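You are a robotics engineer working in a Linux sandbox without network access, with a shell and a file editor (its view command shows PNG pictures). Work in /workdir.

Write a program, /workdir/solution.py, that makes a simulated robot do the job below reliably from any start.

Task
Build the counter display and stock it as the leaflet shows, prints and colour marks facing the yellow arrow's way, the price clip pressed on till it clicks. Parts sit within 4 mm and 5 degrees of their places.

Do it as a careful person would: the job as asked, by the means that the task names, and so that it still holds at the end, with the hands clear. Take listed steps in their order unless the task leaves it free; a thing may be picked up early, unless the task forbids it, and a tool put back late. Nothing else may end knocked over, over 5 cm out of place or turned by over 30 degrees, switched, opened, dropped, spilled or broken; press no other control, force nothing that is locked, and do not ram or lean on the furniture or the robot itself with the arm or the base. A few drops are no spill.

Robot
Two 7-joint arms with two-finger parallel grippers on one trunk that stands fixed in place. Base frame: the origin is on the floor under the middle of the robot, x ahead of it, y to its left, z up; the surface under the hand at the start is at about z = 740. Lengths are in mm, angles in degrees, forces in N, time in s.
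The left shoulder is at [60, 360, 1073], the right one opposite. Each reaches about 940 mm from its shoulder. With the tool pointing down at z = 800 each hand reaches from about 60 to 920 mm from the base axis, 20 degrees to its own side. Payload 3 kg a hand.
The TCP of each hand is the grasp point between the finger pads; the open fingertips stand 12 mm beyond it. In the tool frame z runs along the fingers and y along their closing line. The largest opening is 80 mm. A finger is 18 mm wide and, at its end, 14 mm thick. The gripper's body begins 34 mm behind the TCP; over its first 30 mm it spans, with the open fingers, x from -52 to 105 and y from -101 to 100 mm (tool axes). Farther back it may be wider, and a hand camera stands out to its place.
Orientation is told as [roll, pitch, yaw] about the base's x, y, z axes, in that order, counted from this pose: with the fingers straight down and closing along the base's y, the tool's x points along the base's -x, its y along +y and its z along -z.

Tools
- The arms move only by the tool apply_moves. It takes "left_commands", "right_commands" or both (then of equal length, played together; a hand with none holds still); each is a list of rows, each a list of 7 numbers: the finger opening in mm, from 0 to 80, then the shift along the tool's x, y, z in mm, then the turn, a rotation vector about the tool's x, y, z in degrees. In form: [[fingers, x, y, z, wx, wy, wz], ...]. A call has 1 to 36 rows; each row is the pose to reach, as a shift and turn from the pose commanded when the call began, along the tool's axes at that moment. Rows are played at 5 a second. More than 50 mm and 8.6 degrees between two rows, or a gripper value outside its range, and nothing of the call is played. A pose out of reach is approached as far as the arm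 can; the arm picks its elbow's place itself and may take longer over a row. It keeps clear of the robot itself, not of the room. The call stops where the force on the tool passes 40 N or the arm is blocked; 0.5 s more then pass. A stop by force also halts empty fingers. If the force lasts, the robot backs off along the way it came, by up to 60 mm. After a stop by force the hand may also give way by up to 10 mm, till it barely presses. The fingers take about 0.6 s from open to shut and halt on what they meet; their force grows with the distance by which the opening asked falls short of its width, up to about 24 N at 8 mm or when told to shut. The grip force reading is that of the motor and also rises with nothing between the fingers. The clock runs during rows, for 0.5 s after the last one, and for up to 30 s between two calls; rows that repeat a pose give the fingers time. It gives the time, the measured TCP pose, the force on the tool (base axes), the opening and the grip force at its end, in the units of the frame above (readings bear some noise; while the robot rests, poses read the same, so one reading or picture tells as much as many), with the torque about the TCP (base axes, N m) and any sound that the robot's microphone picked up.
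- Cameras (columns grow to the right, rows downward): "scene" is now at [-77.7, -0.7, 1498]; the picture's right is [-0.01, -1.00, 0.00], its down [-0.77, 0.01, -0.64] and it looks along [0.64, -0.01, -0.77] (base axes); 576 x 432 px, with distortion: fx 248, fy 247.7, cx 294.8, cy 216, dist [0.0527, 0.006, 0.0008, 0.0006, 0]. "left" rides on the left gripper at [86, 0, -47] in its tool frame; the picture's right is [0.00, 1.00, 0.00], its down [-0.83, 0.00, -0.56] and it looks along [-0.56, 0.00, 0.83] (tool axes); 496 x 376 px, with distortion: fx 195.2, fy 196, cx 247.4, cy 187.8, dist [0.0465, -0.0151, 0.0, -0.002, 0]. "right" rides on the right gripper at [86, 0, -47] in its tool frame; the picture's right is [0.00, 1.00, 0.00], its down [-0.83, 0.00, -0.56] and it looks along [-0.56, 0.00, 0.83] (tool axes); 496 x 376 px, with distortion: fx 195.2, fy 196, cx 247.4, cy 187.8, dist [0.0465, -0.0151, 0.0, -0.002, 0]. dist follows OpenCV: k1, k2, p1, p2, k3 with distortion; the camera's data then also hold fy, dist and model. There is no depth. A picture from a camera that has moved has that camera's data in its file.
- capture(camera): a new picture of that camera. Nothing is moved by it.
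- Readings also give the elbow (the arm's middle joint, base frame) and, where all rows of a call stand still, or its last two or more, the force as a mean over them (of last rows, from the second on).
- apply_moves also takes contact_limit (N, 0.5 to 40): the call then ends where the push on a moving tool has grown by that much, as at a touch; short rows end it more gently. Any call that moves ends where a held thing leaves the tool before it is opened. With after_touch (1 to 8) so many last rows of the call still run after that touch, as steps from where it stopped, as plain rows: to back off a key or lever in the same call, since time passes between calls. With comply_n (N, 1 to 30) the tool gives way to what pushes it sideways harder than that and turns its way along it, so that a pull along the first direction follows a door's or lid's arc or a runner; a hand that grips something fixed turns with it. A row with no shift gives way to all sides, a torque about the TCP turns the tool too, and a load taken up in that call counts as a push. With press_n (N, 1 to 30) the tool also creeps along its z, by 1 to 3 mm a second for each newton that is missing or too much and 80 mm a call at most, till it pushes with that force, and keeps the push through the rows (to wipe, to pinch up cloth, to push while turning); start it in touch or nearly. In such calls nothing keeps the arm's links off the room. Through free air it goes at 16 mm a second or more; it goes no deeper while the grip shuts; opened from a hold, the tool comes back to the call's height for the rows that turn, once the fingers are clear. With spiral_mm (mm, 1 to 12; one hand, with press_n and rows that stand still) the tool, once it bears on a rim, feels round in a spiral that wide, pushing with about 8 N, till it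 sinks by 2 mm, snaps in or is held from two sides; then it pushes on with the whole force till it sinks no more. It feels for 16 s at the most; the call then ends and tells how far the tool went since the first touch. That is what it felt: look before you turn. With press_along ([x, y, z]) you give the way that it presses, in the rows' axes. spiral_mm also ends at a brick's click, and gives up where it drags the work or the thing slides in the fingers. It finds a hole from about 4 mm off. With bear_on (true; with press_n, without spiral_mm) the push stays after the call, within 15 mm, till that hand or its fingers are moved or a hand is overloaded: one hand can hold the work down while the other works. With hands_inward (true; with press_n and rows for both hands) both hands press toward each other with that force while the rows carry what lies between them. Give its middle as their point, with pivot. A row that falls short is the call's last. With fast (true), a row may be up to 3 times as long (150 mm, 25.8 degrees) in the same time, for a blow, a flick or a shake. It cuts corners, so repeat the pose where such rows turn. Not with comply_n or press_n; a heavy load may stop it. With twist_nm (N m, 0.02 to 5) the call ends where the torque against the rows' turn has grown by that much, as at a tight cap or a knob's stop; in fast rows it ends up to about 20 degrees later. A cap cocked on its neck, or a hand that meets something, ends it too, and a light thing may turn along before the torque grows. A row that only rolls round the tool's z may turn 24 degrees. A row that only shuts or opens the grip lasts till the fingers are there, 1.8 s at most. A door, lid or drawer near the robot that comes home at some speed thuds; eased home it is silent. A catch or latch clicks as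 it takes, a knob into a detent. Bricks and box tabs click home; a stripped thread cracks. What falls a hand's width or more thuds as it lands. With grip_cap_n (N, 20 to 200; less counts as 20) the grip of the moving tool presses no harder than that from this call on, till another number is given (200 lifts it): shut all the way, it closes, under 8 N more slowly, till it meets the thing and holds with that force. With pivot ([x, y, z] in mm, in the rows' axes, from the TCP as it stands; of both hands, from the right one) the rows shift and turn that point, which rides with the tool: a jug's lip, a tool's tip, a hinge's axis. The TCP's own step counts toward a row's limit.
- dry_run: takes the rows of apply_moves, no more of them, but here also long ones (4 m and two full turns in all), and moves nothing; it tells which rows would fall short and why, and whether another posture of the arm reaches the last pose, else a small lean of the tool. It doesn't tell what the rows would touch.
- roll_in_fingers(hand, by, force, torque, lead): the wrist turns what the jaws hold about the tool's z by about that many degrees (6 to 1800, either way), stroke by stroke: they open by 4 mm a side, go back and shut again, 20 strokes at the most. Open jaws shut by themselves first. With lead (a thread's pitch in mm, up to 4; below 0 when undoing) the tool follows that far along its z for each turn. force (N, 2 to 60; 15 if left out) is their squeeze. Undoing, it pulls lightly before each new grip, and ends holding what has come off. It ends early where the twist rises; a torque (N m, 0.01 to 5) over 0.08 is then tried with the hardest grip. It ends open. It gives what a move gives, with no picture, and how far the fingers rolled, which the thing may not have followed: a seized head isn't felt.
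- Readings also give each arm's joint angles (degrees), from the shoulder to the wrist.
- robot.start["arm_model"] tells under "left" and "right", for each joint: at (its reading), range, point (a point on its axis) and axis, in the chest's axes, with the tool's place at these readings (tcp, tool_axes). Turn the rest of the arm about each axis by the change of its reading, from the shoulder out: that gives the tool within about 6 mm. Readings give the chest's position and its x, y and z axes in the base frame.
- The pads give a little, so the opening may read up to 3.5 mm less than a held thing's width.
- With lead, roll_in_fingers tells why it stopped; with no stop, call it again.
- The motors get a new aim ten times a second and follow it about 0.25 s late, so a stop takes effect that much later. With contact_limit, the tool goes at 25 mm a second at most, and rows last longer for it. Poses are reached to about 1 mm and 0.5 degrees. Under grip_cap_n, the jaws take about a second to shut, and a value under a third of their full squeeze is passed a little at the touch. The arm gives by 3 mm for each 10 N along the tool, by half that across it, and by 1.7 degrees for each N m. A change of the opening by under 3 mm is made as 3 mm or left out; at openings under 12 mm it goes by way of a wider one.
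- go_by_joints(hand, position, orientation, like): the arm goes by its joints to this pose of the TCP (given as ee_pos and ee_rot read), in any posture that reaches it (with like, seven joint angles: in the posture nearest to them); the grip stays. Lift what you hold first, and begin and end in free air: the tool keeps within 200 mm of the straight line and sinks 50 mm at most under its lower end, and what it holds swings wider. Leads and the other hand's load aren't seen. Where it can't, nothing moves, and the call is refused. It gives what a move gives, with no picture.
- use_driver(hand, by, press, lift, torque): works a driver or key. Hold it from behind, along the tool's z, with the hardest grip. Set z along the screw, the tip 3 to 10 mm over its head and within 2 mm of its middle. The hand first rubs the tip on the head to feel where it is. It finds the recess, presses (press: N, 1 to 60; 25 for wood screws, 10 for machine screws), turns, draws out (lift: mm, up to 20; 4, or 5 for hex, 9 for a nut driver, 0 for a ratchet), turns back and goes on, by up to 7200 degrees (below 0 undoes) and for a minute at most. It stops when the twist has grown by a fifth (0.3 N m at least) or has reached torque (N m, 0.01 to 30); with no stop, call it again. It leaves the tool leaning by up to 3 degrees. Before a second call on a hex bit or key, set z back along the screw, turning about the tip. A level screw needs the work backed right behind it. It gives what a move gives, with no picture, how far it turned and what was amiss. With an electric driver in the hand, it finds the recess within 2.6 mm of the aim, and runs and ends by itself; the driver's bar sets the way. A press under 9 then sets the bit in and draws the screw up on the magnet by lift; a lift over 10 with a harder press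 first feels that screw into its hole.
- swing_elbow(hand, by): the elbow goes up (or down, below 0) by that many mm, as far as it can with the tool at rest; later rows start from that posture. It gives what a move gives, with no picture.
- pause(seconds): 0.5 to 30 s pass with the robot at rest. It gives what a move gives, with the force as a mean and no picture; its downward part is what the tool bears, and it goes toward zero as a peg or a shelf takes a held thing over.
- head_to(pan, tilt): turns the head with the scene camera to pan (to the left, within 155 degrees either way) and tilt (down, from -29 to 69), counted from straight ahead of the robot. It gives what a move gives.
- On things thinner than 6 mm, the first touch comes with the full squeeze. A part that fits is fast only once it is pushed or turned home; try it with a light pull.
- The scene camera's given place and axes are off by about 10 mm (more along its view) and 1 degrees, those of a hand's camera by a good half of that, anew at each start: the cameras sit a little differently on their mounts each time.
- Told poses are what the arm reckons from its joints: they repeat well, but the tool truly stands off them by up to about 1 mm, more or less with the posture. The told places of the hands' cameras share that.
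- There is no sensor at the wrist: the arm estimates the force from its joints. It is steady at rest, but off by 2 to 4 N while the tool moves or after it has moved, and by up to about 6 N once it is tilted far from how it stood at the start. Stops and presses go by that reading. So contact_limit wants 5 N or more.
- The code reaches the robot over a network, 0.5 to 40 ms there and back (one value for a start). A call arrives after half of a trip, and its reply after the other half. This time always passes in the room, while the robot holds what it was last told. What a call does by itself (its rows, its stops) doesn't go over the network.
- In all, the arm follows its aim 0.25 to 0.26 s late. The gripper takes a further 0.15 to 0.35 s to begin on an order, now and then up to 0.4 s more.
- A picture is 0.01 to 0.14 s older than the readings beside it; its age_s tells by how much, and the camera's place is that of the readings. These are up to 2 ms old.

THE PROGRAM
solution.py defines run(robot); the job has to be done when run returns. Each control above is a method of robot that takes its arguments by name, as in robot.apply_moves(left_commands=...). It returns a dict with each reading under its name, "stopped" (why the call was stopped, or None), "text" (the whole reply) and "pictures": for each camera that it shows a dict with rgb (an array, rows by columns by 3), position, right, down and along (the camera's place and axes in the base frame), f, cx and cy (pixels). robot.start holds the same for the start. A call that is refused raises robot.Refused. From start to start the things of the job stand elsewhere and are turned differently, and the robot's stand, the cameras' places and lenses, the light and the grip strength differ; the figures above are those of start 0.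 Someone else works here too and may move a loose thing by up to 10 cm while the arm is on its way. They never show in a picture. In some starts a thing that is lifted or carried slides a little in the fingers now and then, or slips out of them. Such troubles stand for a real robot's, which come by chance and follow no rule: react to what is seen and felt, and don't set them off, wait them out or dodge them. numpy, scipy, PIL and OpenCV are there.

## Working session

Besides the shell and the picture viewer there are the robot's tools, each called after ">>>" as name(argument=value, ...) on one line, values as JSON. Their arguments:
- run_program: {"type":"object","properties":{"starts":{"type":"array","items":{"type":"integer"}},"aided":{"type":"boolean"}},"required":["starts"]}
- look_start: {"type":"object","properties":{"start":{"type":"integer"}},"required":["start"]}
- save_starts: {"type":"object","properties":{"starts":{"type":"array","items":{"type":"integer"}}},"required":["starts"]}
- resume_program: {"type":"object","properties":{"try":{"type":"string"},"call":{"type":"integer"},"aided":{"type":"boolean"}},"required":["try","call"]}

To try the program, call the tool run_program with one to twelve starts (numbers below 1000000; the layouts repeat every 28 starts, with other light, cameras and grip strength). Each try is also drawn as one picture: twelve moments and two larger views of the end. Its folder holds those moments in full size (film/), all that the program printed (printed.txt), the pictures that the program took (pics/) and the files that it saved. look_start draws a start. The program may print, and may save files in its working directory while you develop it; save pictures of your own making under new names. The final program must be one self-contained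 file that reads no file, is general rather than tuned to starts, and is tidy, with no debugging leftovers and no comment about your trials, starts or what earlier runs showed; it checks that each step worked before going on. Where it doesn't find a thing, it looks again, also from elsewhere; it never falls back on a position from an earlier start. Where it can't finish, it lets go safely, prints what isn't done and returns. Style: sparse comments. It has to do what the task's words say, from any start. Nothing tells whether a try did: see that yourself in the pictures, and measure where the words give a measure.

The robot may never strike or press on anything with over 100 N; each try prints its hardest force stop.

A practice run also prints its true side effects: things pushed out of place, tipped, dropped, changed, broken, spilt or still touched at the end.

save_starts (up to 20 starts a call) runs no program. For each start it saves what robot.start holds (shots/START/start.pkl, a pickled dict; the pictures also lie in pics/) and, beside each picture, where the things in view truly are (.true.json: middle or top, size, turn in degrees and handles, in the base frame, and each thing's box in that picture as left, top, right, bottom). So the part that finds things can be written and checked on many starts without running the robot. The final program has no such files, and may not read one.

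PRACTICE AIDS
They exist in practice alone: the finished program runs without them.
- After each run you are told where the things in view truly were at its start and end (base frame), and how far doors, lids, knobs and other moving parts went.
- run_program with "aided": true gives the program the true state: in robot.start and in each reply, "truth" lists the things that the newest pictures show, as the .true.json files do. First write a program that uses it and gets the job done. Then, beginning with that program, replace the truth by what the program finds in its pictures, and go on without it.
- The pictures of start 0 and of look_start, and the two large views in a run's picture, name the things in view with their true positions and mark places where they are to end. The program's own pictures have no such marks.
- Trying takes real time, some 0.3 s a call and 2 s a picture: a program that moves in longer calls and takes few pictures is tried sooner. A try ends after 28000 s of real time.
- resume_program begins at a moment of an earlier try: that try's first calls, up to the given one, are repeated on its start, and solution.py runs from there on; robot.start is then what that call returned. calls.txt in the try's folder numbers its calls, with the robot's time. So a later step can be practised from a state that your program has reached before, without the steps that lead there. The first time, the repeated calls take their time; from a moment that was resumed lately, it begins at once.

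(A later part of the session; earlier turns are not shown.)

```bash
cd /workdir && cat src/d_search.py src/g_survey.py
```

```text
# ---------------------------------------------------------------- finding things

def lying(shape, *turns):
    """The poses in which a shape lies on a level top, for some (pitch, roll)."""
    poses = [frame(0, 0, 0, 0, pitch, roll) for pitch, roll in turns]
    return [raised(pose, -apply(pose, shape.corners)[:, 2].min()) for pose in poses]


def spread_out(points, count):
    """The numbers of about so many points that stand for all of them."""
    middles = kmeans2(points, min(int(count) + 2, len(points)), minit='++', seed=0)[0]
    return np.linalg.norm(points - middles[:, None], axis=2).argmin(1)


@functools.cache
def surface(shape):
    """Points that stand for a shape's outside: place, normal times area, and material."""
    body = Thing('', shape, frame(0, 0, 9000))
    random = np.random.default_rng(0)
    out = []
    for axis, sign in itertools.product(range(3), (-1, 1)):
        normal = sign * np.eye(3)[axis]
        aims = random.uniform(shape.low, shape.high, (1500, 3)) + 9000 * UP
        eye = body.middle + 8000 * normal
        rays = (aims - eye) / np.linalg.norm(aims - eye, axis=1)[:, None]
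        depth, owner, material, _ = cast(eye, rays, [body])
        area = np.delete(shape.high - shape.low, axis).prod() / len(rays)
        for kind in np.unique(material[owner == 0]):
            hits = np.flatnonzero((owner == 0) & (material == kind))
            some = spread_out(aims[hits] * (1 - abs(normal)), np.sqrt(len(hits) * area) * 14 / min(shape.radius, 130))
            some = hits[some]
            out += [np.r_[eye + depth[i] * rays[i] - 9000 * UP, normal * area * len(hits) / len(some), kind]
                    for i in some]
    out = np.array(out)
    return out[:, :3], out[:, 3:6], out[:, 6].astype(int)


def agreement(seen, expected):
    """As likeness, for logarithms of colours, and less forgiving of what is too bright."""
    ratio = seen - expected
    level = ratio.mean(-1)
    tint = (ratio * ratio).sum(-1) - 3 * level * level
    return np.exp(-tint / 0.045 - (level / np.where(level > 0, 0.55, 0.8)) ** 2)


def logarithm(colours):
    return np.log(np.maximum(colours, 0) + 15).astype(np.float32)


class Evidence:
    """A view, and how far the things known so far account for its pixels."""

    def __init__(self, view, known, stride=2):
        self.view, self.stride, self.eye = view, stride, view.pose[:3, 3]
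        self.pixels = np.mgrid[0:view.size[0]:stride, 0:view.size[1]:stride].reshape(2, -1).T
        self.rows = len(range(0, view.size[1], stride))
        self.rays = view.rays(self.pixels)
        self.logs = logarithm(cv2.GaussianBlur(view.image, (0, 0), 0.7))
        self.seen = self.logs[self.pixels[:, 1], self.pixels[:, 0]]
        self.depth, owner, material, facing = cast(self.eye, self.rays, [*known, *view.hands])
        self.known = agreement(self.seen, logarithm(shade(material, facing)))
        self.known[(owner < 0) & ~within(view.table, self.eye + self.rays * self.depth[:, None])] = 0.6
        hands = (material == MATERIAL['hand']).reshape(-1, self.rows).astype(np.uint8)
        self.depth[cv2.dilate(hands, np.ones((5, 5))).ravel() > 0] = 0

    def gain(self, thing, keep=False):
        """How many more pixels are accounted for with this thing, and how many it covers."""
        index = np.flatnonzero(passes(self.eye, self.rays, thing.bounds))
        depth, owner, material, facing = cast(self.eye, self.rays[index], [thing])
        front = (owner == 0) & (depth < self.depth[index] + 0.5)
        index = index[front]
        fits = agreement(self.seen[index], logarithm(shade(material[front], facing[front])))
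        gained = float((fits - self.known[index]).sum())
        if keep:
            self.depth[index], self.known[index] = depth[front], fits
        return np.array([gained, len(index)]) * self.stride ** 2

    def cells(self, pixels):
        pixels = np.clip(np.rint(pixels), 0, self.view.size - 1).astype(int) // self.stride
        return pixels[..., 0] * self.rows + pixels[..., 1]

    def guess(self, shape, poses):
        """A quick gain for many poses of a shape."""
        points, areas, materials = surface(shape)
        turn = poses[:, :3, :3].transpose(0, 2, 1)
        points, areas = points @ turn + poses[:, None, :3, 3], areas @ turn
        to_eye = self.eye - points
        distance = np.linalg.norm(to_eye, axis=2)
        size = (areas * to_eye).sum(2) / distance ** 3 * self.view.focal.prod()
        pose, point = np.nonzero(size > 0)
        pixels = np.rint(self.view.project(points[pose, point])).astype(int)
        inside = self.view.inside(pixels, 0)
        pose, point, pixels = pose[inside], point[inside], pixels[inside]
        cell = self.cells(pixels)
        areas = areas[pose, point]
        expected = logarithm(shade(materials[point], areas / np.linalg.norm(areas, axis=1)[:, None]))
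        gain = agreement(self.logs[pixels[:, 1], pixels[:, 0]], expected) - self.known[cell] - 0.1
        return np.bincount(pose, gain * size[pose, point] * (distance[pose, point] < self.depth[cell] + 6), len(poses))


def table_outline(views):
    """The outline of the large patches of table top that some views show."""
    points = []
    for view in views:
        logs = logarithm(cv2.GaussianBlur(view.image, (0, 0), 1.5))
        bare = agreement(logs, logarithm(PALETTE[MATERIAL['table']])) > 0.7
        _, patch, stats, _ = cv2.connectedComponentsWithStats(
            cv2.morphologyEx(bare.astype(np.uint8), cv2.MORPH_OPEN, np.ones((5, 5))))
        sizes = stats[1:, cv2.CC_STAT_AREA]
        rays = view.rays(np.argwhere(np.r_[False, sizes > 0.15 * sizes.max(initial=0)][patch])[::7, ::-1])
        rays = rays[rays[:, 2] < -0.25]
        points.append(view.pose[:2, 3] + rays[:, :2] * (TABLE - view.pose[2, 3]) / rays[:, 2:])
    return ConvexHull(np.vstack(points))


def candidates(evidence, shape, keys, rests, floor, near, reach, count=4, seeds=1500):
    """The likeliest poses of a shape within reach of a point, grown from stray pixels of its key materials."""
    random = np.random.default_rng(1)
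    points, _, materials = surface(shape)
    rests = np.array(rests)

    def poses_of(states):
        x, y, yaw, rest = states.T
        poses = rests[rest.astype(int)]
        spin = np.tile(np.eye(4), (len(states), 1, 1))
        spin[:, :3, :3] = Rotation.from_euler('z', yaw[:, None], degrees=True).as_matrix()
        spin[:, :3, 3] = np.c_[x, y, floor(states[:, :2])]
        spin[:, :2, 3] -= (spin[:, :2, :3] @ (poses[:, :3] @ np.r_[shape.middle, 1])[..., None])[..., 0]
        return spin @ poses

    def allowed(states):
        return (np.hypot(*(states[:, :2] - near[:2]).T) < reach) & within(evidence[0].view.table, states)

    def scores(states):
        poses = poses_of(states)
        return sum(e.guess(shape, poses) for e in evidence) - 1e6 * ~allowed(states)

    found = []
    for e, key in itertools.product(evidence, keys):
        colour = logarithm(PALETTE[MATERIAL[key]] * 0.75)
        weight = np.maximum(agreement(e.seen, colour) - e.known - 0.15, 0) * (e.depth > 0) * (e.rays[:, 2] < -0.2)
        if not weight.any():
            continue
        rays = e.rays[random.choice(len(weight), 8 * seeds, p=weight / weight.sum(dtype=float))]
        states = np.c_[np.tile(near[:2], (len(rays), 1)), random.uniform(-180, 180, len(rays)),
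                       random.integers(len(rests), size=len(rays))]
        poses = poses_of(states)
        spots = random.choice(points[materials == MATERIAL[key]], len(rays))
        spots = (poses[:, :3, :3] @ spots[..., None])[..., 0] + poses[:, :3, 3]
        states[:, :2] += (e.eye + rays * ((spots[:, 2] - e.eye[2]) / rays[:, 2])[:, None] - spots)[:, :2]
        found.append(states[allowed(states)][:seeds // len(evidence)])
    states = np.vstack(found + [np.zeros((0, 4))])
    if not len(states):
        return []
    size = min(shape.radius, 90)
    for keep, spread in ((40, 1.0), (30, 0.7), (20, 0.45), (14, 0.3), (12, 0.2), (10, 0.12)):
        states = distinct(states, scores(states), size * 0.3, 25, keep)
        trials = np.repeat(states[:, None], 24, 1)
        trials[:, 1:, :3] += random.normal(size=(len(states), 23, 3)) * spread * [size * 0.2, size * 0.2, 16]
        trials[:, 1:4, :3] = states[:, None, :3] + np.outer([90, 180, 270], [0, 0, 1])
        trials[:, 4:7, 3] = random.integers(len(rests), size=(len(states), 3))
        states = trials.reshape(-1, 4)
    return list(poses_of(distinct(states, scores(states), size * 0.3, 25, count)))


def distinct(states, scores, shift, turn, count):
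    states = states[np.argsort(-scores)]
    out = []
    while len(states) and len(out) < count:
        out.append(states[0])
        step = states - states[0]
        states = states[(np.hypot(*step[:, :2].T) > shift) | (abs(wrap(step[:, 2])) > turn) | (step[:, 3] != 0)]
    return np.array(out)


# ---------------------------------------------------------------- knowing where things are

RACKED = {'brace': frame(0, -35), 'header': frame(), 'near wing': frame(0, 35, 0, -90), 'far wing': frame(0, 70, 0, -90),
          'topper': frame(-80, -90, 36)}
IN_RACK = {'brace': (2, 0.5, 0, 1, 0, 0.3), 'header': (2, 0.5, 0, 1, 0, 0.3), 'near wing': (0.5, 2, 0, 0, 1, 0.3),
           'far wing': (0.5, 2, 0, 0, 1, 0.3), 'topper': (2, 0.7, 0.4, 1.5, 1.5, 1), 'clip': (3, 0.5, 0.4, 1.5, 0, 0.4)}
ON_FIN = frame(55, -90, 29.5)
HOLES = [(x, -70) for x in (-99, -33, 33, 99)] + [(x, -128) for x in (-112, -56, 0, 56, 112)]
ANYWHERE = (np.array([520.0, 0.0]), 800.0)
ON_SIDES = [(0, 90), (0, -90), (90, 0), (-90, 0)]
OVERVIEWS = [[(455, 230, 0, 14), (455, -230, 0, 14), (480, 90, 70, -4)],
             [(480, -90, -70, -4), (600, 330, 0, 14), (600, -330, 0, 14)],
             [(380, 120, 30, -4), (380, -120, -30, -4), (650, 150, 100, 0)]]
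Find = collections.namedtuple('Find', 'merit share support pose')


class Part(Thing):
    """A thing with its telling materials, the ways it can lie and the turns that leave its outline alike."""

    def __init__(self, name, shape, keys=(), rests=((0, 0),), twins=()):
        super().__init__(name, shape, None)
        self.keys, self.rests = keys, lying(shape, *rests)
        self.host = self.play = None
        self.sure = True
        self.usual, self.round = shape, name.endswith('serum')
        self.hollow = name.endswith(('tier', 'cream', 'lip balm'))
        middle = frame(*shape.middle)
        self.twins = [frame()] + [middle @ turn @ inv(middle) for turn in twins]

    def alike(self, pose):
        """The poses with the same outline as this one in which it can rest."""
        poses = [pose @ twin for twin in self.twins]
        return [p for p in poses if any(abs(p[2, :3] - rest[2, :3]).max() < 0.1 for rest in self.rests)] or [pose]

    def freedom(self, scale=1.0):
        """How it may have moved: within its play where something holds it, else along the top it stands on."""
        return Free([self], np.multiply(self.play, scale)) if self.host else on_table([self], 2 * scale, 1.5 * scale)


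def all_parts():
    half, flip = frame(yaw=180), frame(pitch=180)
    quarters = [frame(yaw=yaw) for yaw in (90, 180, 270)]
    flat = ON_SIDES[:2]
    parts = [Part('base', base_shape(), ['yellow'], twins=quarters), Part('rack', rack_shape()), Part('tray', tray_shape()),
             Part('leaflet', leaflet_shape()), Part('brace', brace_shape(), ['wood'], flat, [flip]),
             Part('header', header_shape(), ['card'], flat, [half, flip, half @ flip]),
             Part('near wing', wing_shape(), ['teal'], ON_SIDES[2:]), Part('far wing', wing_shape(), ['teal'], ON_SIDES[2:]),
             Part('topper', topper_shape(), ['red'], flat, [frame(pitch=pitch) for pitch in (90, 180, 270)]),
             Part('clip', clip_shape(), ['clip', 'price'], flat, [flip])]
    for kind in STEPS:
        parts.append(Part(f'{kind} tier', tier_shape(kind), ['white'], twins=[half]))
        turns = {'cream': [half], 'serum': [], 'lip balm': quarters}[kind]
        twins = turns + [flip] + [flip @ turn for turn in turns]
        rests = [(0, 0)] + ON_SIDES[:1 if kind == 'serum' else 4]
        parts += [Part(f'{colour} {kind}', goods_shape(kind, colour), [colour], rests, twins) for colour in POCKETS]
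    return {part.name: part for part in parts}


def grid_of(pose, xs, ys, zs):
    return apply(pose, list(itertools.product(xs, ys, zs)))


class Survey(Cell):
    """Finds the things and keeps track of them."""

    def __init__(self, robot):
        super().__init__(robot)
        self.part = all_parts()
        self.base, self.rack, self.tray, self.clip = (self.part[name] for name in ('base', 'rack', 'tray', 'clip'))
        self.header, self.brace = self.part['header'], self.part['brace']
        self.wings = [self.part['near wing'], self.part['far wing']]
        self.tiers = [self.part[f'{kind} tier'] for kind in ('cream', 'lip balm', 'serum')]

    def put(self, thing, pose, host=None, play=None):
        thing.pose, thing.host, thing.play = pose, host, play
        if thing not in self.things:
            self.things.append(thing)

    def forget(self, *things):
        self.things = [t for t in self.things if t not in things]

    def with_contents(self, thing):
        return [thing] + [t for t in self.things if t.host is thing]

    def freedoms(self, things, scale=1.0):
        """Each thing may move in its own way, and with what holds it."""
        hosts = {t.host or t for t in things}
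        return ([on_table(self.with_contents(host), 2 * scale, scale) for host in self.things if host in hosts]
                + [thing.freedom(scale) for thing in things if thing.host])

    def floor(self, places):
        """The height of the table, or of a plate on it, at some places."""
        heights = np.full(len(places), TABLE)
        for thing in (self.rack, self.tray, self.base):
            if thing in self.things:
                local = apply(inv(thing.pose), np.c_[places, heights])[:, :2]
                over = (abs(local - thing.shape.centres[0, :2]) < thing.shape.halves[0, :2] + 7).all(1)
                heights[over] = TABLE + 2 * thing.shape.halves[0, 2]
        return heights

    def rate(self, thing, pose, evidence, rough=True):
        """Fits a thing from a guess, and tells how well the pictures bear it out."""
        trial = thing.at(pose)
        views = [e.view for e in evidence if e.view.inside(e.view.project(trial.middle), -40)] or [evidence[0].view]
        near = [t for t in self.things if t is not thing
                and np.linalg.norm(t.middle - trial.middle) < t.shape.radius + thing.shape.radius + 120]
        if rough:
            fit(views, [trial], [on_table([trial], 6, 7)], near, (8, 3), 200)
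        support, count = fit(views, [trial], [on_table([trial], 1, 1)], near, (2.5,), 0)[trial]
        gained, area = sum(e.gain(trial) for e in evidence)
        return Find(max(gained + 14 * (support - 0.2) * count, 0) * support, gained / (area + 20), support, trial.pose)

    def turnings(self, thing, pose, evidence):
        """How well each way round fits a thing in this place, the best first."""
        return sorted((self.rate(thing, p, evidence, False) for p in thing.alike(pose)), key=lambda find: -find.merit)

    def search(self, thing, evidence, where=ANYWHERE, guesses=(), floor=None):
        """The likeliest pose of a thing."""
        floor = floor or self.floor
        poses = [*guesses, *candidates(evidence, thing.shape, thing.keys, thing.rests, floor, *where, 5)]
        finds = [self.rate(thing, pose, evidence) for pose in poses]
        for number, find in enumerate(finds[len(guesses):], len(guesses)):
            trial = thing.at(find.pose)
            sunk = floor(trial.middle[None, :2])[0] - trial.corners[:, 2].min()
            if abs(sunk) > 2:
                ray = trial.middle - evidence[0].eye
                finds[number] = max(find._replace(merit=0.8 * find.merit), self.rate(
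                    thing, shifted(find.pose, ray * sunk / min(ray[2], -30)), evidence), key=lambda find: find.merit)
        finds.sort(key=lambda find: -find.merit)
        finds = [turned for find in finds[:2] for turned in self.turnings(thing, find.pose, evidence)]
        log('  search',thing.name,sorted([(int(f.merit),round(float(f.support),2)) for f in finds])[::-1][:4])
        return max(finds, key=lambda find: find.merit, default=Find(0, 0, 0, None))

    def find(self, thing, evidence, where=ANYWHERE, guesses=()):
        found = self.search(thing, evidence, where, guesses)
        if found.support < 0.3 or found.support + found.share < 0.55:
            return False
        log('  found',thing.name,'%.0f %.2f %.2f'%found[:3],pstr(found.pose))
        self.put(thing, found.pose)
        self.turn_right(thing, evidence)
        for e in evidence:
            e.gain(thing, keep=True)
        return True

    def tell_apart(self, tiers, views):
        """Tiers differ only by their pockets: gives each of their places to the kind that fits it best."""
        places = [tier.pose for tier in tiers]
        self.forget(*tiers)
        best = {}
        for i, place in enumerate(places):
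            evidence = self.evidence(views, place[:3, 3], 2)
            best.update({(tier, i): self.turnings(tier, place, evidence)[0] for tier in tiers})
            log('  kinds',[int(best[t,i].merit) for t in tiers])
        order = max(itertools.permutations(range(len(tiers))),
                    key=lambda order: sum(best[pair].merit for pair in zip(tiers, order)))
        for pair in zip(tiers, order):
            self.put(pair[0], best[pair].pose)
            pair[0].sure = True

    def find_furniture(self, views):
        """The table, the base, the racks and the leaflet, roughly."""
        self.things, self.table = [], table_outline(views)
        for view in views:
            view.table = self.table
        stocked = joined((self.rack.shape, frame()), *((self.part[name].shape, pose) for name, pose in RACKED.items()))
        filled = joined((self.tray.shape, frame()), *((tier.shape, frame(0, 66 * i)) for i, tier in enumerate(self.tiers)))
        for thing, whole, contents in (
                (self.tray, Part('', filled, ['wood']), {tier: frame(0, 66 * i) for i, tier in enumerate(self.tiers)}),
                (self.base, self.base, {}),
                (self.rack, Part('', stocked, ['red', 'plate', 'teal', 'wood']), {self.part[name]: pose for name, pose in RACKED.items()})):
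            best = max((self.search(whole, [Evidence(view, self.things)], floor=lambda xy: np.full(len(xy), TABLE))
                        for view in views), key=lambda find: find.merit)
            if best.support < 0.28 or best.merit < 900:
                return False
            self.put(thing, best.pose)
            for part, pose in contents.items():
                self.put(part, thing.pose @ pose, *((thing, IN_RACK[part.name]) if thing is self.rack else ()))
        self.find_leaflet(views)
        return True

    def find_leaflet(self, views):
        """Its foot is a long line that faces the robot, with paper behind it and none before it or past its ends."""
        leaflet = self.part['leaflet']
        along = np.linspace(-200, 200, 13)
        paper = [(x, y, 5 + 1.684 * y) for x in along for y in (5, 40)]
        bare = [(x, -12, 0) for x in along] + [(x, y, 5 + 1.684 * y) for x in (-228, 228) for y in (5, 20, 40)]
        weights = np.r_[np.full(len(paper), 1 / len(paper)), np.full(len(bare), -1 / len(bare))]
        places = np.mgrid[500:1100:8, -700:700:16, TABLE:TABLE + 1].reshape(3, -1).T
        found = []
        for view in views:
            evidence = Evidence(view, self.things)
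            pale = agreement(evidence.seen, logarithm(0.8 * PALETTE[MATERIAL['paper']])) * (evidence.known < 0.4)
            pale = np.where(evidence.depth > 0, pale, 0.3)
            for yaw in range(-129, -50, 3):
                pixels = view.project(places[:, None] + apply(frame(yaw=yaw), paper + bare))
                scores = np.where(view.inside(pixels), pale[evidence.cells(pixels)], 0.3) @ weights
                found.append((scores.max(), view, frame(*places[scores.argmax()], yaw)))
        _, view, pose = max(found, key=lambda f: f[0])
        self.put(leaflet, pose @ frame(0, 0, 5, roll=-30.7))
        r=fit([view], [leaflet], [on_table([leaflet], 8, 2, pose[:3, 3])], self.things)
        log('leaflet %.2f %.2f'%(_,r[leaflet][0]),pstr(leaflet.pose))

    def mount_roughly(self, arm, views):
        """Finds how a hand's camera sits on its mount, from views of the base at different turns of the wrist."""
        base, start = self.base, self.base.pose
        for view in views:
            fit([view], [base], [Free([view], [7, 7, 9, 0.7, 0.7, 0.7])], self.things, (18, 7, 3), 1500)

        def misses(values):
            about = start @ frame(values[6], values[7], 0, values[8]) @ inv(start)
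            errors = [untwist(inv(view.told @ twist(values[:6])) @ about @ view.pose) for view in views]
            return np.r_[(np.array(errors) * [1, 1, 1, 4, 4, 4]).ravel(), values * [0.1, 0.1, 0.1, 1.5, 1.5, 1.5, 0.1, 0.1, 0.2]]

        values = least_squares(misses, np.zeros(9), loss='soft_l1').x
        log('mount',arm.name,values,abs(misses(values)).max().round(1))
        base.pose = start @ frame(values[6], values[7], 0, values[8])
        arm.mount = twist(values[:6])
        for view in views:
            view.pose = view.told @ arm.mount

    def mount_finely(self, views):
        """Fits both cameras' mounts and the larger things together."""
        things = [t for t in self.things if t.name != 'leaflet']
        for thing in (self.rack, self.tray):
            group = self.with_contents(thing)
            fit(views, group, [on_table(group, 7, 1.5)], self.things, (12, 4))
        mounts = [Free([v for v in views if v.camera == arm.name], [2, 2, 2, 0.5, 0.5, 0.5]) for arm in self.arms]
        wobbles = [Free([view], [0.25, 0.25, 0.25, 0.04, 0.04, 0.04]) for view in views]
        r=fit(views, things, mounts + wobbles + self.freedoms(things), self.things, (4, 3, 2.5), 0)
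        for arm, free in zip(self.arms, mounts):
            arm.mount = arm.mount @ twist(free.value)
            log('mount',arm.name,untwist(arm.mount),free.value)
        log(' '.join('%s %.2f'%(t.name,r[t][0]) for t in things),pstr(self.base.pose))

    def find_parts(self, views):
        """The tiers, the clip and the goods."""
        guesses = [tier.pose for tier in self.tiers]
        self.forget(*self.tiers)
        evidence = self.evidence(views, self.tray.middle)
        found = [tier for tier in self.tiers if self.find(tier, evidence, guesses=guesses)]
        self.mount_finely(views)
        self.tell_apart(found, views)
        on_fin = self.rack.pose @ ON_FIN
        self.find(self.clip, self.evidence(views, on_fin[:3, 3]), (self.rack.middle, 350), [on_fin])
        if self.clip in self.things and self.clip.pose[2, 2] > 0.9:
            self.put(self.clip, self.clip.pose, self.rack, IN_RACK['clip'])
        evidence = self.evidence(views, apply(self.tray.pose, [70, -100, 40]))
        goods = [self.part[f'{colour} {kind}'] for kind in ('cream', 'serum', 'lip balm') for colour in POCKETS]
        for thing in goods * 2:
            if thing not in self.things:
                holes = [thing.at(self.tray.pose @ frame(x, y)) for x, y in HOLES]
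                hole = max(holes, key=lambda trial: sum(e.gain(trial)[0] for e in evidence))
                self.find(thing, evidence, guesses=[hole.pose])

    def evidence(self, views, place, count=3):
        """What the views that best show a place have to tell."""
        def remoteness(view):
            pixel = view.project(place)
            return np.linalg.norm(view.pose[:3, 3] - place) + np.linalg.norm(pixel - view.centre)

        return [Evidence(view, self.things) for view in sorted(views, key=remoteness)[:count]]

    def turn_right(self, thing, evidence):
        """Turns a thing the way round that fits best, and notes whether that is beyond doubt."""
        gains = sorted(((sum(e.gain(thing.at(pose))[0] for e in evidence), pose) for pose in thing.alike(thing.pose)),
                       key=lambda option: -option[0])
        log('  turns',thing.name,[int(g[0]) for g in gains[:4]])
        thing.pose = gains[0][1]
        thing.sure = len(gains) < 2 or gains[0][0] - gains[1][0] > 30 + 0.01 * gains[0][0]

    def examine(self, thing):
        """Looks closely at a loose thing, from more sides till it is plain which way round it lies."""
        arm = self.free_arm(thing.middle)
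        ahead = heading(thing.middle - arm.shoulder)
        along = heading(thing.pose[:, np.argmax((thing.shape.high - thing.shape.low) * (abs(thing.pose[2, :3]) < 0.7))])
        along += 180 * (abs(wrap(along - ahead)) > 90)
        views = []
        for turn in (0, 180, 90, -90):
            views.append(self.look(arm, thing.corners, 110 + thing.shape.radius, azimuth=along + turn, dip=45))
            self.forget(thing)
            evidence = [Evidence(view, self.things) for view in views]
            if not self.find(thing, evidence, (thing.middle, 130), [thing.pose]):
                raise Moved(thing, 'is not where it was')
            if thing.sure:
                break
        thing.sure = True

    def free_arm(self, place):
        arm = self.left if place[1] > 0 else self.right
        return self.other(arm) if arm.held else arm

    def look_for(self, thing):
        """Searches around where a thing was last seen, then all over the table."""
        places = [] if thing.pose is None else [thing.middle[:2]]
        rest = [np.array(place, float) for place in itertools.product((400, 660), (0, -250, 250, -500, 500))]
        places += sorted(rest, key=lambda place: np.linalg.norm(place - (places or rest)[0]))
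        contents = {t: inv(thing.pose) @ t.pose for t in self.things if t.host is thing}
        whole = thing
        if contents:
            whole = Part(thing.name, joined((thing.shape, frame()), *((t.shape, pose) for t, pose in contents.items())),
                         ['yellow', 'teal'])
        self.forget(thing, *contents)
        for place in places:
            arm, views = self.free_arm(place), []
            area = frame(*place, TABLE)
            unknown = Thing('unknown', Shape([box(-150, 150, -150, 150, 0, 205 if contents else 95, 'white')]), area)
            for turn in (-45, 45):
                try:
                    views.append(self.look(arm, grid_of(area, (-120, 0, 120), (-120, 0, 120), [20]), 260, dip=68,
                                           azimuth=heading(place - arm.shoulder[:2]) + turn, keep_off=[unknown]))
                except Trouble:
                    continue
            if views and self.find(whole, [Evidence(view, self.things) for view in views], (place, 230)):
                self.forget(whole)
                self.put(thing, whole.pose)
                for t, pose in contents.items():
                    self.put(t, thing.pose @ pose, thing, t.play)
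                try:
                    return None if contents else self.examine(thing)
                except Moved:
                    continue
        raise Trouble(f'the {thing.name} is not to be seen')

    def survey(self):
        for arm in self.arms:
            self.move(arm, at_height(arm.aim, max(arm.aim[2, 3], 1125)))
        views = []
        for places in OVERVIEWS:
            for x, y, yaw, pitch in places:
                arm = self.left if y > 0 else self.right
                self.travel(arm, tool(x, y, 1120, yaw, pitch))
                views.append(self.picture(arm))
            if self.find_furniture(views):
                break
        else:
            raise Trouble('the base, the rack or the tray is not to be seen')
        self.overviews = views[:]
        self.put(Part('goods', Shape([box(-150, 330, -260, 170, 0, 95, 'white')])), self.tray.pose)
        unknown = self.things[-1]
        for arm in self.arms:
            ahead = heading(self.base.middle - arm.shoulder)
            near = [self.look(arm, grid_of(self.base.pose, (-110, 0, 110), (-100, 0, 100), [38]), 230,
                              azimuth=ahead + turn * arm.side, dip=dip) for turn, dip in ((60, 62), (-30, 75), (-120, 62))]
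            views += near
            if arm is self.left:
                cards = np.vstack([grid_of(self.rack.pose, (-120, 0, 120), [y], [z])
                                   for y, z in ((-170, 0), (-125, 1), (-60, 1), (-35, 56), (0, 100))])
                views += [self.look(arm, cards, 230, azimuth=heading(self.rack.pose[:, 0]) + turn, dip=dip)
                          for turn, dip in ((60, 55), (0, 75))]
            else:
                for xs, ys, azimuth, dip in (((-120, 120), (0, 132), 0, 75), ((-120, 250), (-200, 0), 0, 70),
                                             ((0, 250), (-200, 100), 80, 60)):
                    views.append(self.look(arm, grid_of(self.tray.pose, xs, ys, [100]), 220, azimuth=azimuth, dip=dip))
            self.forget(unknown)
            self.mount_roughly(arm, near)
            self.put(unknown, unknown.pose)
        self.forget(unknown)
        for view in views:
            view.pose = view.told @ (self.left if view.camera == 'left' else self.right).mount
        self.find_parts(views)
```

```bash
cd /workdir && cat src/h_plan.py src/i_hands.py
```

```text
# ---------------------------------------------------------------- choosing how to hold things

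Grasp = collections.namedtuple('Grasp', 'pose width opening cost touch', defaults=(False,))
Plan = collections.namedtuple('Plan', 'cost arm grasp pick place')
LEANS = (0, 15, -15, 30, -30, 45, -45)
PUSH_GAP = 7.0


def from_above(places, yaws, width, opening, leans=LEANS, cost=0.0):
    return [Grasp(tool(x, y, z, yaw, lean), width, opening, cost + extra + (lean / 32) ** 2)
            for x, y, z, extra in places for yaw in yaws for lean in leans]


@functools.cache
def grasps_of(name):
    """Ways to hold a part, in its own frame."""
    if name.endswith('wing'):
        return from_above([(0, 63.5, 187, 0), (0, 63.5, 195, 1)], (90, -90), 4, 15)
    if name in ('header', 'brace'):
        top = 100 if name == 'header' else 56
        return from_above([(x, 0, top - z, (x / 50) ** 2 + 2 / z) for z in (8, 2)
                           for x in (0, -20, 20, -40, 40, -60, 55, *((-75, 75) if name == 'brace' else ()))], (0, 180), 4, 22)
    if name == 'topper':
        return from_above([(0, -3.9, 19, 0), (0, -3.9, 24, 2)], (0, 180), 3, 22)
    if name == 'rack':
        return from_above([(x, y, 15, 0) for x in (-50, 50) for y in (17.5, 52.5)], (90, -90), 16, 32, LEANS[:3])
    if name == 'clip':
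        return from_above([(x, 0, -2, abs(x) / 6) for x in (0, -12, 12, -24, 24)], (0, 180), 10.6, 26)
    if name.endswith('tier'):
        across = from_above([(x, 0, 23.5, (x / 35) ** 2) for x in (0, -20, 20, -40, 40)], (0, 180), 46, 52, LEANS[:5])
        web = {'cream tier': 28.4, 'serum tier': 42.2, 'lip balm tier': 42.4}[name]
        return across + from_above([(x, 0, 24, 0) for x in (-33, 33)], (90, -90), web, web + 9, (0, 8, -8), 20)
    width, depth, height = SIZES[name.split(' ', 1)[1]]
    sides = [(90, width), (-90, width), (0, depth), (180, depth)] if 'serum' not in name else [(0, 17.8)]
    most = 7.5 if 'serum' in name else 11
    ways = [(lean, deep, 0) for lean in (0, 9, -9, 18, -18, 30, -30) for deep in (most, 4.5)]
    ways += [(lean, most, back) for lean in (40, -40, 50, -50) for back in (0, 5, 9)]
    return [Grasp(tool(0, 0, height - deep, yaw, lean) @ frame(0, 0, -back), size, size + 14,
                  ((lean + 8) / 32) ** 2 + back / 6 + (most - deep) / 4) for yaw, size in sides for lean, deep, back in ways]


def lying_grasps(face_up):
    """Ways to hold the price clip by its width: by its whole face, or by the lip on its back."""
    side, width = (frame(0, 2.3, -11.5, roll=90), 23) if face_up else (frame(0, -1.2, -7.25, roll=-90), 14.5)
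    return [Grasp(side @ tool(x, 0, tip_depth(lean), yaw, lean), width, width + 8, (lean / 25) ** 2 + (46 - abs(x)) / 15,
                  not face_up) for x in (-46, 46, -36, 36) for yaw in (0, 180) for lean in LEANS[:5]]


def pressing_grasps(face_up):
    """Ways to set both fingertips on the lying price clip."""
    top = frame(0, -5.3, -7.25, roll=90) if face_up else frame(0, 5.3, -7.25, roll=-90)
    return [Grasp(top @ tool(x, 0, 0, yaw + turn, lean) @ frame(9 * np.sign(lean), 0, -12), 24, 24,
                  (lean / 25) ** 2 + abs(x) / 30 + abs(turn) / 20)
            for x, yaw, turn, lean in itertools.product((0, -15, 15, -30, 30), (90, -90), (0, 3, -3, 6, -6, 10, -10),
                                                        (0, 5, -5, 12, -12, 22, -22))]


def pushing_grasps(way):
    """Ways to set the shut fingers before one end of the header."""
    return from_above([(-way * (137 + PUSH_GAP), 0, 98, 4)], (90, -90), 0, 0)


def tip_depth(lean):
    return 12 * np.cos(np.radians(lean)) + 9 * abs(np.sin(np.radians(lean)))


def spins_of(thing):
    return [frame(yaw=yaw) for yaw in range(0, 360, 30)] if thing.round else [frame()]


class Planner(Survey):
    """Chooses hands and grasps that are free and in reach at both ends of a move."""

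    def access(self, arm, pose, opening, obstacles):
        """The cost of coming straight down to a hand pose; infinite if that can't be done."""
        spare = np.hypot(*(apply(pose, [0, 0, -150]) - self.other(arm).shoulder)[:2]) - 205
        if pose[2, 2] > -0.55 or abs(pose[2, 1]) > 0.2 or spare < 1:
            return np.inf
        gap = self.clearance(arm, [pose], obstacles, opening)
        if gap < 1.2:
            return np.inf
        strain = max(arm.posture(pose)[1], arm.posture(raised(pose, 55))[1])
        if strain > 4 or self.clearance(arm, [pose, raised(pose, 55)], obstacles, opening, enough=1.2) < 1.2:
            return np.inf
        return strain + 3 / gap + (40 / spare) ** 2 + max(0, -pose[1, 3] * arm.side - 50) / 150

    def options(self, thing, pose, pairs, without=()):
        """For each (arm, grasp) that can hold the thing in this pose: the cost, and the pose with its best spin."""
        obstacles = self.obstacles(thing, *without)
        out = {}
        for number, (arm, grasp) in pairs.items():
            cost, best = min(((self.access(arm, pose @ spin @ grasp.pose, grasp.opening, obstacles), pose @ spin)
                              for spin in spins_of(thing)), key=lambda option: option[0])
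            if cost < np.inf:
                out[number] = cost, best
        return out

    def pairs(self, thing, grasps=None):
        own = Thing('', thing.shape, frame())
        grasps = [g for g in grasps or grasps_of(thing.name)
                  if gap_between(blocks_of([Thing('', palm_shape(), g.pose)]), blocks_of([own])) > 2]
        return dict(enumerate(itertools.product(self.arms, grasps)))

    def plans(self, thing, goal, grasps=None, start=None):
        """Ways to take a thing straight to a goal, the best first."""
        pairs = self.pairs(thing, grasps)
        picks = self.options(thing, thing.pose if start is None else start, pairs)
        places = self.options(thing, goal, {n: pairs[n] for n in picks})
        return sorted((Plan(picks[n][0] + places[n][0] + pairs[n][1].cost, *pairs[n], picks[n][1], places[n][1])
                       for n in places), key=lambda plan: plan.cost)

    def feasible(self, thing, plan, hover=30):
        """Whether there is a free way for the whole of a plan, and the arm can follow it. Without hover the thing slides."""
        arm, grasp = plan.arm, plan.grasp
        pick, place = plan.pick @ grasp.pose, plan.place @ grasp.pose
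        there = next(self.routes(arm, arm.aim, raised(pick, 50), self.around(arm), grasp.opening), None)
        onward = self.routes(arm, raised(pick, 10), raised(place, hover), self.around(arm, thing), grasp.width,
                             (thing, inv(grasp.pose))) if hover else [[]]
        return there and any(self.in_reach(arm, [*there, pick, *way, place]) for way in itertools.islice(onward, 2))

    def choose(self, thing, plans, hover=30):
        """The first plan that works out; a twisted arm is straightened for it."""
        first, second = ([plan for plan in plans if (plan.arm is plans[0].arm) == same] for same in (True, False))
        for plan in first[:4] + second[:4] + first[4:16:2] + second[4:16:2]:
            self.park(self.other(plan.arm))
            if self.twisted(plan.arm):
                self.park(plan.arm)
            if self.feasible(thing, plan, hover):
                log('  plan',thing.name,plan.arm.name,'%.1f'%plan.cost,pstr(plan.grasp.pose@DOWN),'of',len(plans))
                return plan
        return None

    def bare(self, place, radius=55):
        """Whether the first pictures showed nothing but table top around a place."""
        points = np.c_[np.vstack([circle(*place, radius, 12), circle(*place, radius / 2, 6)]), np.full(18, TABLE)]
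        for view in self.overviews:
            pixels = view.project(points)
            fits = agreement(logarithm(view.sample(pixels[None])[0]), logarithm(PALETTE[MATERIAL['table']]))
            if view.inside(pixels).all() and np.percentile(fits, 15) > 0.45:
                return True
        return False

    def free_spots(self, thing):
        """Places on the table with room for a hand around them, the nearest first."""
        obstacles = blocks_of([t for t in self.things if t is not thing])
        room = Shape([box(-1, 1, -1, 1, 0, 130, 'hand')])
        places = [np.array(p, float) for p in itertools.product(range(330, 760, 40), range(-640, 640, 40))]
        places.sort(key=lambda p: np.linalg.norm(p - thing.middle[:2]) + 0.7 * np.linalg.norm(p - self.base.middle[:2]))
        need = max(thing.shape.radius + 25, 70)
        for place in places:
            if gap_between(blocks_of([Thing('', room, frame(*place, TABLE))]), obstacles, 200) > need and self.bare(place):
                yield frame(*place, TABLE)

    def by_way_of(self, thing, goal, stops):
        """Plans that set a thing down upright at one of the stops, from where another grasp can take it to its goal."""
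        pairs = self.pairs(thing)
        picks, places = self.options(thing, thing.pose, pairs), self.options(thing, goal, pairs)
        plans = []
        for count, stop in enumerate(stops):
            if not picks or (len(plans) > 6 and count > 16) or count > 120:
                break
            best = sorted(picks, key=lambda n: picks[n][0] + pairs[n][1].cost)[:10]
            firsts = self.options(thing, stop, {n: pairs[n] for n in best})
            best = sorted(places, key=lambda n: places[n][0] + pairs[n][1].cost)[:14]
            seconds = self.options(thing, stop, {n: pairs[n] for n in best}) if firsts else {}
            onward = min((seconds[n][0] + places[n][0] + pairs[n][1].cost for n in seconds), default=None)
            if seconds:
                plans += [Plan(picks[n][0] + firsts[n][0] + pairs[n][1].cost + onward, *pairs[n], picks[n][1], firsts[n][1])
                          for n in firsts]
        return sorted(plans, key=lambda plan: plan.cost)

    def meeting(self, giver, first, taker, second):
        """The best pose in the air, with its cost, for two hands to hold a thing at once by these grasps."""
        way = [second.pose @ frame(0, 0, -back) for back in (0, 20, 40)]
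        givers = blocks_of([giver.hand(first.pose, first.opening), giver.hand(first.pose @ frame(0, 0, -25), first.opening)])
        gap = gap_between(givers, blocks_of([taker.hand(pose, second.opening) for pose in way]))
        if gap < 5:
            return np.inf, None
        down, across = first.pose[:3, 2] + second.pose[:3, 2], (second.pose[:3, 2] - first.pose[:3, 2]) * giver.side
        level = np.eye(4)
        level[:3, :3] = Rotation.align_vectors([-UP, [0, 1, 0]], [down, across])[0].as_matrix()
        options = [(np.inf, None)]
        for x, yaw, pitch in itertools.product((480, 580), (0, 20, -20), (0, -20)):
            pose = frame(x, 0, 1010, yaw, pitch) @ level
            strain = giver.posture(pose @ first.pose)[1] + taker.posture(pose @ second.pose)[1]
            options.append((strain + 15 / gap + abs(yaw) / 100, pose))
        return min(options, key=lambda option: option[0])

    def relays(self, thing, goal, start=None):
        """Pairs of plans that take a lying thing up with one hand and to its goal with the other."""
        start = thing.pose if start is None else start
        firsts, seconds = self.pairs(thing, lying_grasps(start[2, 1] < 0)), self.pairs(thing)
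        picks = self.options(thing, start, firsts)
        places = self.options(thing, goal, seconds) if picks else {}
        pairs = sorted((picks[m][0] + firsts[m][1].cost + places[n][0] + seconds[n][1].cost, m, n)
                       for m in picks for n in places if firsts[m][0] is not seconds[n][0])
        found = []
        for cost, m, n in pairs:
            if len(found) > 7 and cost + 2 > found[4][0].cost:
                break
            extra, pose = self.meeting(*firsts[m], *seconds[n])
            if extra < 6:
                found.append((Plan(cost + extra, *firsts[m], start, pose), Plan(cost + extra, *seconds[n], pose, goal)))
                found.sort(key=lambda relay: relay[0].cost)
        return found

    def drags(self, thing, goal):
        """Plans that draw the lying clip over the top it lies on, to where it can be taken up."""
        face_up, obstacles = thing.pose[2, 1] < 0, self.obstacles(thing)
        pairs, takes = self.pairs(thing, pressing_grasps(face_up)), self.pairs(thing, lying_grasps(face_up))
        starts = self.options(thing, thing.pose, pairs)
        starts = {n: starts[n][0] + pairs[n][1].cost for n in starts}
        pairs = {n: pairs[n] for n in sorted(starts, key=starts.get)[:16]}

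        def gap(shift):
            return gap_between(blocks_of([thing.at(shifted(thing.pose, shift + 4 * UP))]), obstacles)

        plans = []
        for far, side, turn in itertools.product(range(30, 200, 10), (0, 180), (0, 6, -6, 14, -14, 30, -30, 60, -60, 90)):
            way = frame(yaw=heading(thing.pose[:, 0]) + side + turn)
            end = shifted(thing.pose, far * way[:3, 0])
            under = thing.middle + apply(way, [(0, 0, 0), (far + 20, 0, 0), (far, 15, 0), (far, -15, 0)])
            if (len(plans) > 20 or np.ptp(self.floor(under[:, :2]))
                    or min(gap(d * way[:3, 0]) for d in range(far, 0, -8)) < min(2, gap(0) - 0.5)):
                continue
            picks = self.options(thing, shifted(thing.pose, (0.9 * far - 5) * way[:3, 0]), takes)
            if not picks:
                continue
            cost = min(picks[n][0] + takes[n][1].cost for n in picks) + far / 100 + abs(turn) / 60
            found = [Plan(starts[n] + last + 2 * cost, *pairs[n], thing.pose, end)
                     for n, (last, _) in self.options(thing, end, pairs).items() if self.clearance(
                         pairs[n][0], [pose @ pairs[n][1].pose for pose in (thing.pose, end)], obstacles, 24) > 2]
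            if found and self.relays(thing, goal, end):
                plans += sorted(found, key=lambda plan: plan.cost)[:3]
        return sorted(plans, key=lambda plan: plan.cost)


# ---------------------------------------------------------------- picking up and putting in

Seat = collections.namedtuple('Seat', 'goal depth hosts play hook', defaults=(0,))
HOVER = 20.0
FIRMLY = (0.5, 0.3, 0.5, 0.4, 0.5, 0.4)
RETRIES = ((0, 0, 0), (0, 0, 0), (0, 1.1, 0), (0, -1.1, 0), (1.1, 0, 0), (-1.1, 0, 0), (0, 0, 0.5), (0, 0, -0.5),
           (0, 2.1, 0), (0, -2.1, 0), (1.3, 1.3, 0), (-1.3, -1.3, 0), (1.3, -1.3, 0), (-1.3, 1.3, 0))


class Handler(Planner):
    """Picks things up and sets them down, looking before and after."""

    home = None

    def nearby(self, thing, views):
        """What shares a holder with a thing and stands close to it, as far as these views show it."""
        return [t for t in self.things if t is not thing and thing.host and thing.host in (t, t.host)
                and np.linalg.norm(t.middle - thing.middle) < t.shape.radius + thing.shape.radius + 30
                and any(view.inside(view.project(t.corners)).mean() > 0.3 for view in views)]

    def recheck(self, thing, views):
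        """Brings a thing's pose up to date; it has to be about where it was."""
        before = thing.pose
        evidence = [Evidence(view, [t for t in self.things if t is not thing]) for view in views]
        things = [thing, *self.nearby(thing, views)]
        support, _ = fit(views, things, self.freedoms(things), self.things, (6, 3))[thing]
        log('  recheck',thing.name,'%.2f'%support,untwist(inv(before)@thing.pose))
        if not thing.host:
            stay, found = self.rate(thing, thing.pose, evidence, False), self.search(thing, evidence, (thing.middle, 130))
            if found.merit > 1.3 * stay.merit + 50 and np.linalg.norm(thing.at(found.pose).middle - thing.middle) > 4:
                thing.pose, support = found.pose, 0
        if support < 0.25 or apart(before, thing.pose)[0] > 9:
            raise Moved(thing, 'is not where it was')

    def lower(self, arm, pose, slow, limit):
        """Goes down to a pose, gently within some spans of height above it. Gives the height left."""
        heights, height = [], arm.aim[2, 3] - pose[2, 3]
        while height > 0:
            gentle = any(low < height < high + 3 for low, high in slow)
            height = max(0, height - (1.2 if gentle else 4.5))
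            heights.append(height)
        self.move(arm, *(raised(pose, h) for h in heights), rest=0, bearing=True, contact_limit=limit)
        return arm.pose[2, 3] - pose[2, 3]

    def approach(self, thing, arm, grasp, pick):
        """Brings the open fingers just over a thing, by a last look at it. Gives the pose of the grasp."""
        spin = inv(thing.pose) @ pick
        self.make_room(arm, [pick @ grasp.pose, raised(pick @ grasp.pose, 50)])
        self.fingers(arm, grasp.opening)
        self.travel(arm, raised(pick @ grasp.pose, 50), rest=2)
        self.recheck(thing, [self.picture(arm)])
        thing.pose = thing.pose @ spin
        pose = thing.pose @ grasp.pose
        self.move(arm, raised(pose, 27), rest=0)
        return pose

    def grip(self, thing, arm, grasp, pick):
        pose = self.approach(thing, arm, grasp, pick)
        if grasp.touch:
            left = self.lower(arm, raised(pose, -3.5), [(0, 14)], 5) - 3.5
            self.move(arm, at_height(pose, max(arm.pose[2, 3] + 1, pose[2, 3] - 1)), bearing=True)
        else:
            left = self.lower(arm, pose, [(10, 24)], 8)
        if left > 2.5:
            self.move(arm, raised(pose, 50))
            raise Moved(thing, 'could not be reached by the fingers')
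        if grasp.width and not self.close_on(thing, arm, grasp):
            self.move(arm, raised(arm.aim, 50))
            raise Moved(thing, 'was not between the fingers')
        self.home = thing.pose

    def close_on(self, thing, arm, grasp):
        """Shuts the fingers, and opens them again if they don't meet the width expected."""
        self.fingers(arm, 0)
        if abs(arm.opening - grasp.width + 0.5) > min(4.5, 1 + grasp.width / 4):
            self.fingers(arm, grasp.opening)
            return False
        # The jaws centre and square what they hold, and squash what is hollow.
        slip = untwist(inv(arm.pose) @ thing.pose @ grasp.pose) * [1, 0, 1, 0, 1, 0]
        arm.held, arm.grip, arm.width = thing, twist(slip) @ inv(grasp.pose), arm.opening
        if thing.hollow and abs(grasp.pose[:3, 1] @ (thing.shape.high - thing.shape.low)) < grasp.width + 1:
            squash = np.clip(1 - (arm.opening + 0.6) / grasp.width, 0, 0.05)
            thing.shape = joined((thing.usual, np.diag([*(1 - squash * abs(grasp.pose[:3, 1])), 1])))
        thing.host = None
        arm.settle(arm.pose)
        return True

    def lift(self, arm):
        self.move(arm, raised(arm.aim, 14), step=4, rest=0, contact_limit=20)

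    def let_go(self, arm, opening):
        if arm.held:
            arm.release()
            self.fingers(arm, opening)
        self.move(arm, raised(arm.aim, 22), step=12, rest=0, contact_limit=12)
        self.move(arm, raised(arm.aim, 28), rest=2)

    def watch(self, arm, final):
        """Brings the other hand's camera to where it sees the foot of the held thing from the side, if it can."""
        thing = arm.held
        low, high = thing.shape.low, thing.shape.high
        points = grid_of(thing.pose, *np.c_[low, (low + high) / 2, high][:2], [low[2] - 10, low[2] + 15])
        keep_off = [arm.hand(final, 80), arm.hand(raised(final, 70), 80), thing.at(final @ arm.grip)]
        try:
            self.aim_at(self.other(arm), points, 180 + 0.25 * thing.shape.radius, azimuth=heading(arm.pose[:, 1]),
                        dip=36, either=True, extra=self.body(arm), keep_off=keep_off)
            return [self.other(arm)]
        except Trouble:
            log('  no watcher')
            return []

    def fit_held(self, arm, views):
        """Fits the held thing from several guesses of how it has slid; it has slid only if that fits plainly better."""
        thing = arm.held
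        others = [t for t in self.things if t is not thing]
        evidence = [Evidence(view, others) for view in views]
        area = sum(e.gain(thing)[1] for e in evidence) + 200

        def rate(pose, sigma, radii, tries):
            trial = thing.at(pose)
            support, _ = fit(views, [trial], [Free([trial], sigma, arm.pose)], others, radii, tries)[trial]
            gained, covered = sum(e.gain(trial) for e in evidence)
            shift, tilt = apart(thing.pose, trial.pose)
            doubt = 0.003 * np.hypot(shift, tilt) + min(tilt, 4.5) * 1.2 / thing.shape.radius + 0.05 * (tries > 0)
            merit = support * min(1, 0.6 + 0.5 * covered / area) + gained / area - doubt
            return Find(merit, gained / area, support, trial.pose)

        finds = [rate(thing.pose, FIRMLY, (3, 2.5), 0)]
        near = [(0, down, 0) for down in range(-4, 21, 4)] + [(3, 0, 0), (-3, 0, 0), (0, 2, 4), (0, 2, -4)]
        for slides in (near, itertools.product((0, 5, -5), (-10, 0, 5, 10, 16), (0, 8, -8, 18, -18))):
            finds += [rate(raised(arm.pose @ twist([aside, 0, 0, 0, turn, 0]) @ arm.grip, -down),
                           (2, 0.4, 2, 0.6, 2.5, 0.6), (10, 4, 2.5), 100) for aside, down, turn in slides]
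            best = max(finds, key=lambda find: find.merit)
            if best.support > 0.4:
                break
        log('  held still %.2f %.2f %.2f slid %.2f %.2f %.2f'%(*finds[0][:3],*max(finds[1:],key=lambda f:f[0])[:3]),untwist(inv(arm.pose)@max(finds[1:],key=lambda f:f[0])[3]@inv(thing.pose)@arm.pose))
        if best.support > 0.2:
            thing.pose = best.pose

    def sight(self, arm, hosts, views):
        """Finds how a thing lies in the fingers and how its hosts stand. Gives how far it has slid."""
        thing, before = arm.held, arm.held.pose
        wobbles = [Free([view], [1, 1, 1, 0.15, 0.15, 0.15]) for view in views if view.camera != arm.name]
        if hosts:
            fit(views, hosts, [*self.freedoms(hosts), *wobbles], self.things, (9, 4))
        self.fit_held(arm, views)
        held = Free([thing], FIRMLY, arm.pose)
        supports = fit(views, [thing, *hosts], [held, *self.freedoms(hosts), *wobbles], self.things, (3, 2.5), 0)
        arm.grip = inv(arm.pose) @ thing.pose
        log('  sight',thing.name,untwist(inv(arm.pose)@thing.pose@inv(before)@arm.pose),' '.join('%s %.2f/%d'%(t.name[:7],*r) for t,r in supports.items()))
        if hosts and max(supports[host][0] for host in hosts) < 0.2:
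            raise Moved(self.base, 'is not where it was')
        return np.linalg.norm(thing.corners - thing.at(before).corners, axis=1).max()

    def press_home(self, arm):
        """Pushes harder and harder till there is a click."""
        for _ in range(9):
            if self.clicked() or arm.force[2] > 28:
                break
            self.move(arm, raised(arm.aim, -2), bearing=True)
        return self.clicked()

    def clicked(self):
        return any('snap' in sound or 'click' in sound for sound in self.sounds)

    def descend(self, arm, seat, hand):
        """Lowers a held thing into its seat. One with a hook first lays its long leg against what it hangs on."""
        if seat.hook:
            self.move(arm, hand(seat.depth + 9, -2.5), rest=0)
            if self.lower(arm, hand(seat.hook, -2.5), [(0, 9)], 8) > 2.5:
                return False
            self.move(arm, hand(seat.hook, 0.5), step=1, bearing=True)
        else:
            self.move(arm, hand(seat.depth + 9), rest=0)
        self.sounds.clear()
        left = self.lower(arm, hand(-2, 0.5 if seat.hook else 0), [(seat.depth - 3, seat.depth + 3), (0, 3)], 8) - 2
        log('  lowered',arm.held.name,'left %.1f'%left)
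        return left < 5 and (arm.held is not self.clip or self.press_home(arm))

    def sits(self, thing, seat, slack=1.0):
        """Whether a thing is in its seat, as far as it is known."""
        off = abs(untwist(inv(seat.goal()) @ thing.pose))
        if thing.round:
            off[3:] = np.degrees(np.arccos(min(1, thing.pose[2, 2]))), 0, 0
        log('  sits',thing.name,off)
        return np.linalg.norm(off[:3]) < 3.8 * slack and off[3:].max() < (7 if thing in self.wings else 4.5) * slack

    def insert(self, arm, grasp, seat, spin):
        thing = arm.held
        hosts = [t for t in seat.hosts if t in self.things]

        def hand(lift, back=0):
            return raised(seat.goal() @ frame(x, y + back, 0, yaw) @ spin, lift) @ inv(arm.grip)

        x, y, yaw = RETRIES[0]
        self.make_room(arm, [hand(0), hand(seat.depth + HOVER)])
        self.travel(arm, hand(seat.depth + HOVER), rest=2)
        watchers = self.watch(arm, hand(0)) + [arm]
        for x, y, yaw in RETRIES:
            for _ in range(3):
                if self.sight(arm, hosts, [self.picture(a) for a in watchers]) < 3:
                    break
                self.move(arm, hand(seat.depth + HOVER), step=20, rest=2)
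            if self.descend(arm, seat, hand):
                self.move(arm, raised(arm.pose, 0.3), rest=1, bearing=True)
                if thing is not self.clip:
                    self.sight(arm, hosts, [self.picture(a) for a in watchers])
                if thing is self.clip or self.sits(thing, seat, 1.4):
                    goal, play = seat.goal() @ spin, np.multiply(seat.play, [2, 2, 0, 1, 1, 1])
                    off = np.clip(untwist(inv(goal) @ thing.pose), -play, play)
                    self.put(thing, goal @ twist(off), self.base, seat.play)
                    self.let_go(arm, grasp.opening)
                    return
            self.move(arm, raised(arm.aim, 4), step=2, rest=0, bearing=True)
            self.move(arm, at_height(arm.aim, hand(seat.depth + HOVER)[2, 3]), step=12, rest=2)
        raise Trouble(f'the {thing.name} does not go in')

    def set_down(self, arm, opening, place):
        thing = arm.held
        self.make_room(arm, [place @ inv(arm.grip)])
        self.travel(arm, raised(place, 25) @ inv(arm.grip), rest=2)
        self.sight(arm, [], [self.picture(arm)])
        self.move(arm, raised(place, 12) @ inv(arm.grip), rest=0)
        left = self.lower(arm, raised(place, -4) @ inv(arm.grip), [(0, 7)], 6) - 4
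        log('  set down',thing.name,'left %.1f'%left)
        self.put(thing, place)
        self.let_go(arm, opening)

    def hand_over(self, giver, opening, taker, grasp, meeting):
        """One hand holds a thing in the air, and the other takes it by another grasp."""
        thing = giver.held
        self.travel(giver, meeting @ inv(giver.grip), rest=2)
        self.fingers(taker, grasp.opening)
        for _ in range(3):
            self.travel(taker, thing.pose @ grasp.pose @ frame(0, 0, -40), rest=2)
            view = self.picture(taker)
            self.sight(giver, [], [view, self.picture(giver)])
            view.pose, seen = view.told @ taker.mount, thing.at(thing.pose)
            r=fit([view], [seen], [Free([seen], [1.2, 1.2, 1.2, 0.3, 0.3, 0.3])], radii=(5, 2.5))
            log('  taker sees',untwist(inv(thing.pose)@seen.pose),r[seen])
            pose = seen.pose @ grasp.pose
            self.move(taker, pose @ frame(0, 0, -25), rest=0)
            if not self.move(taker, pose, step=4, contact_limit=6):
                thing.pose = seen.pose
                if self.close_on(thing, taker, grasp):
                    giver.release()
                    self.fingers(giver, opening)
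                    self.move(giver, giver.aim @ frame(0, 0, -50), step=12, rest=0)
                    return
            self.move(taker, pose @ frame(0, 0, -40), step=12)
        raise Trouble(f'the {thing.name} does not pass from hand to hand')
```

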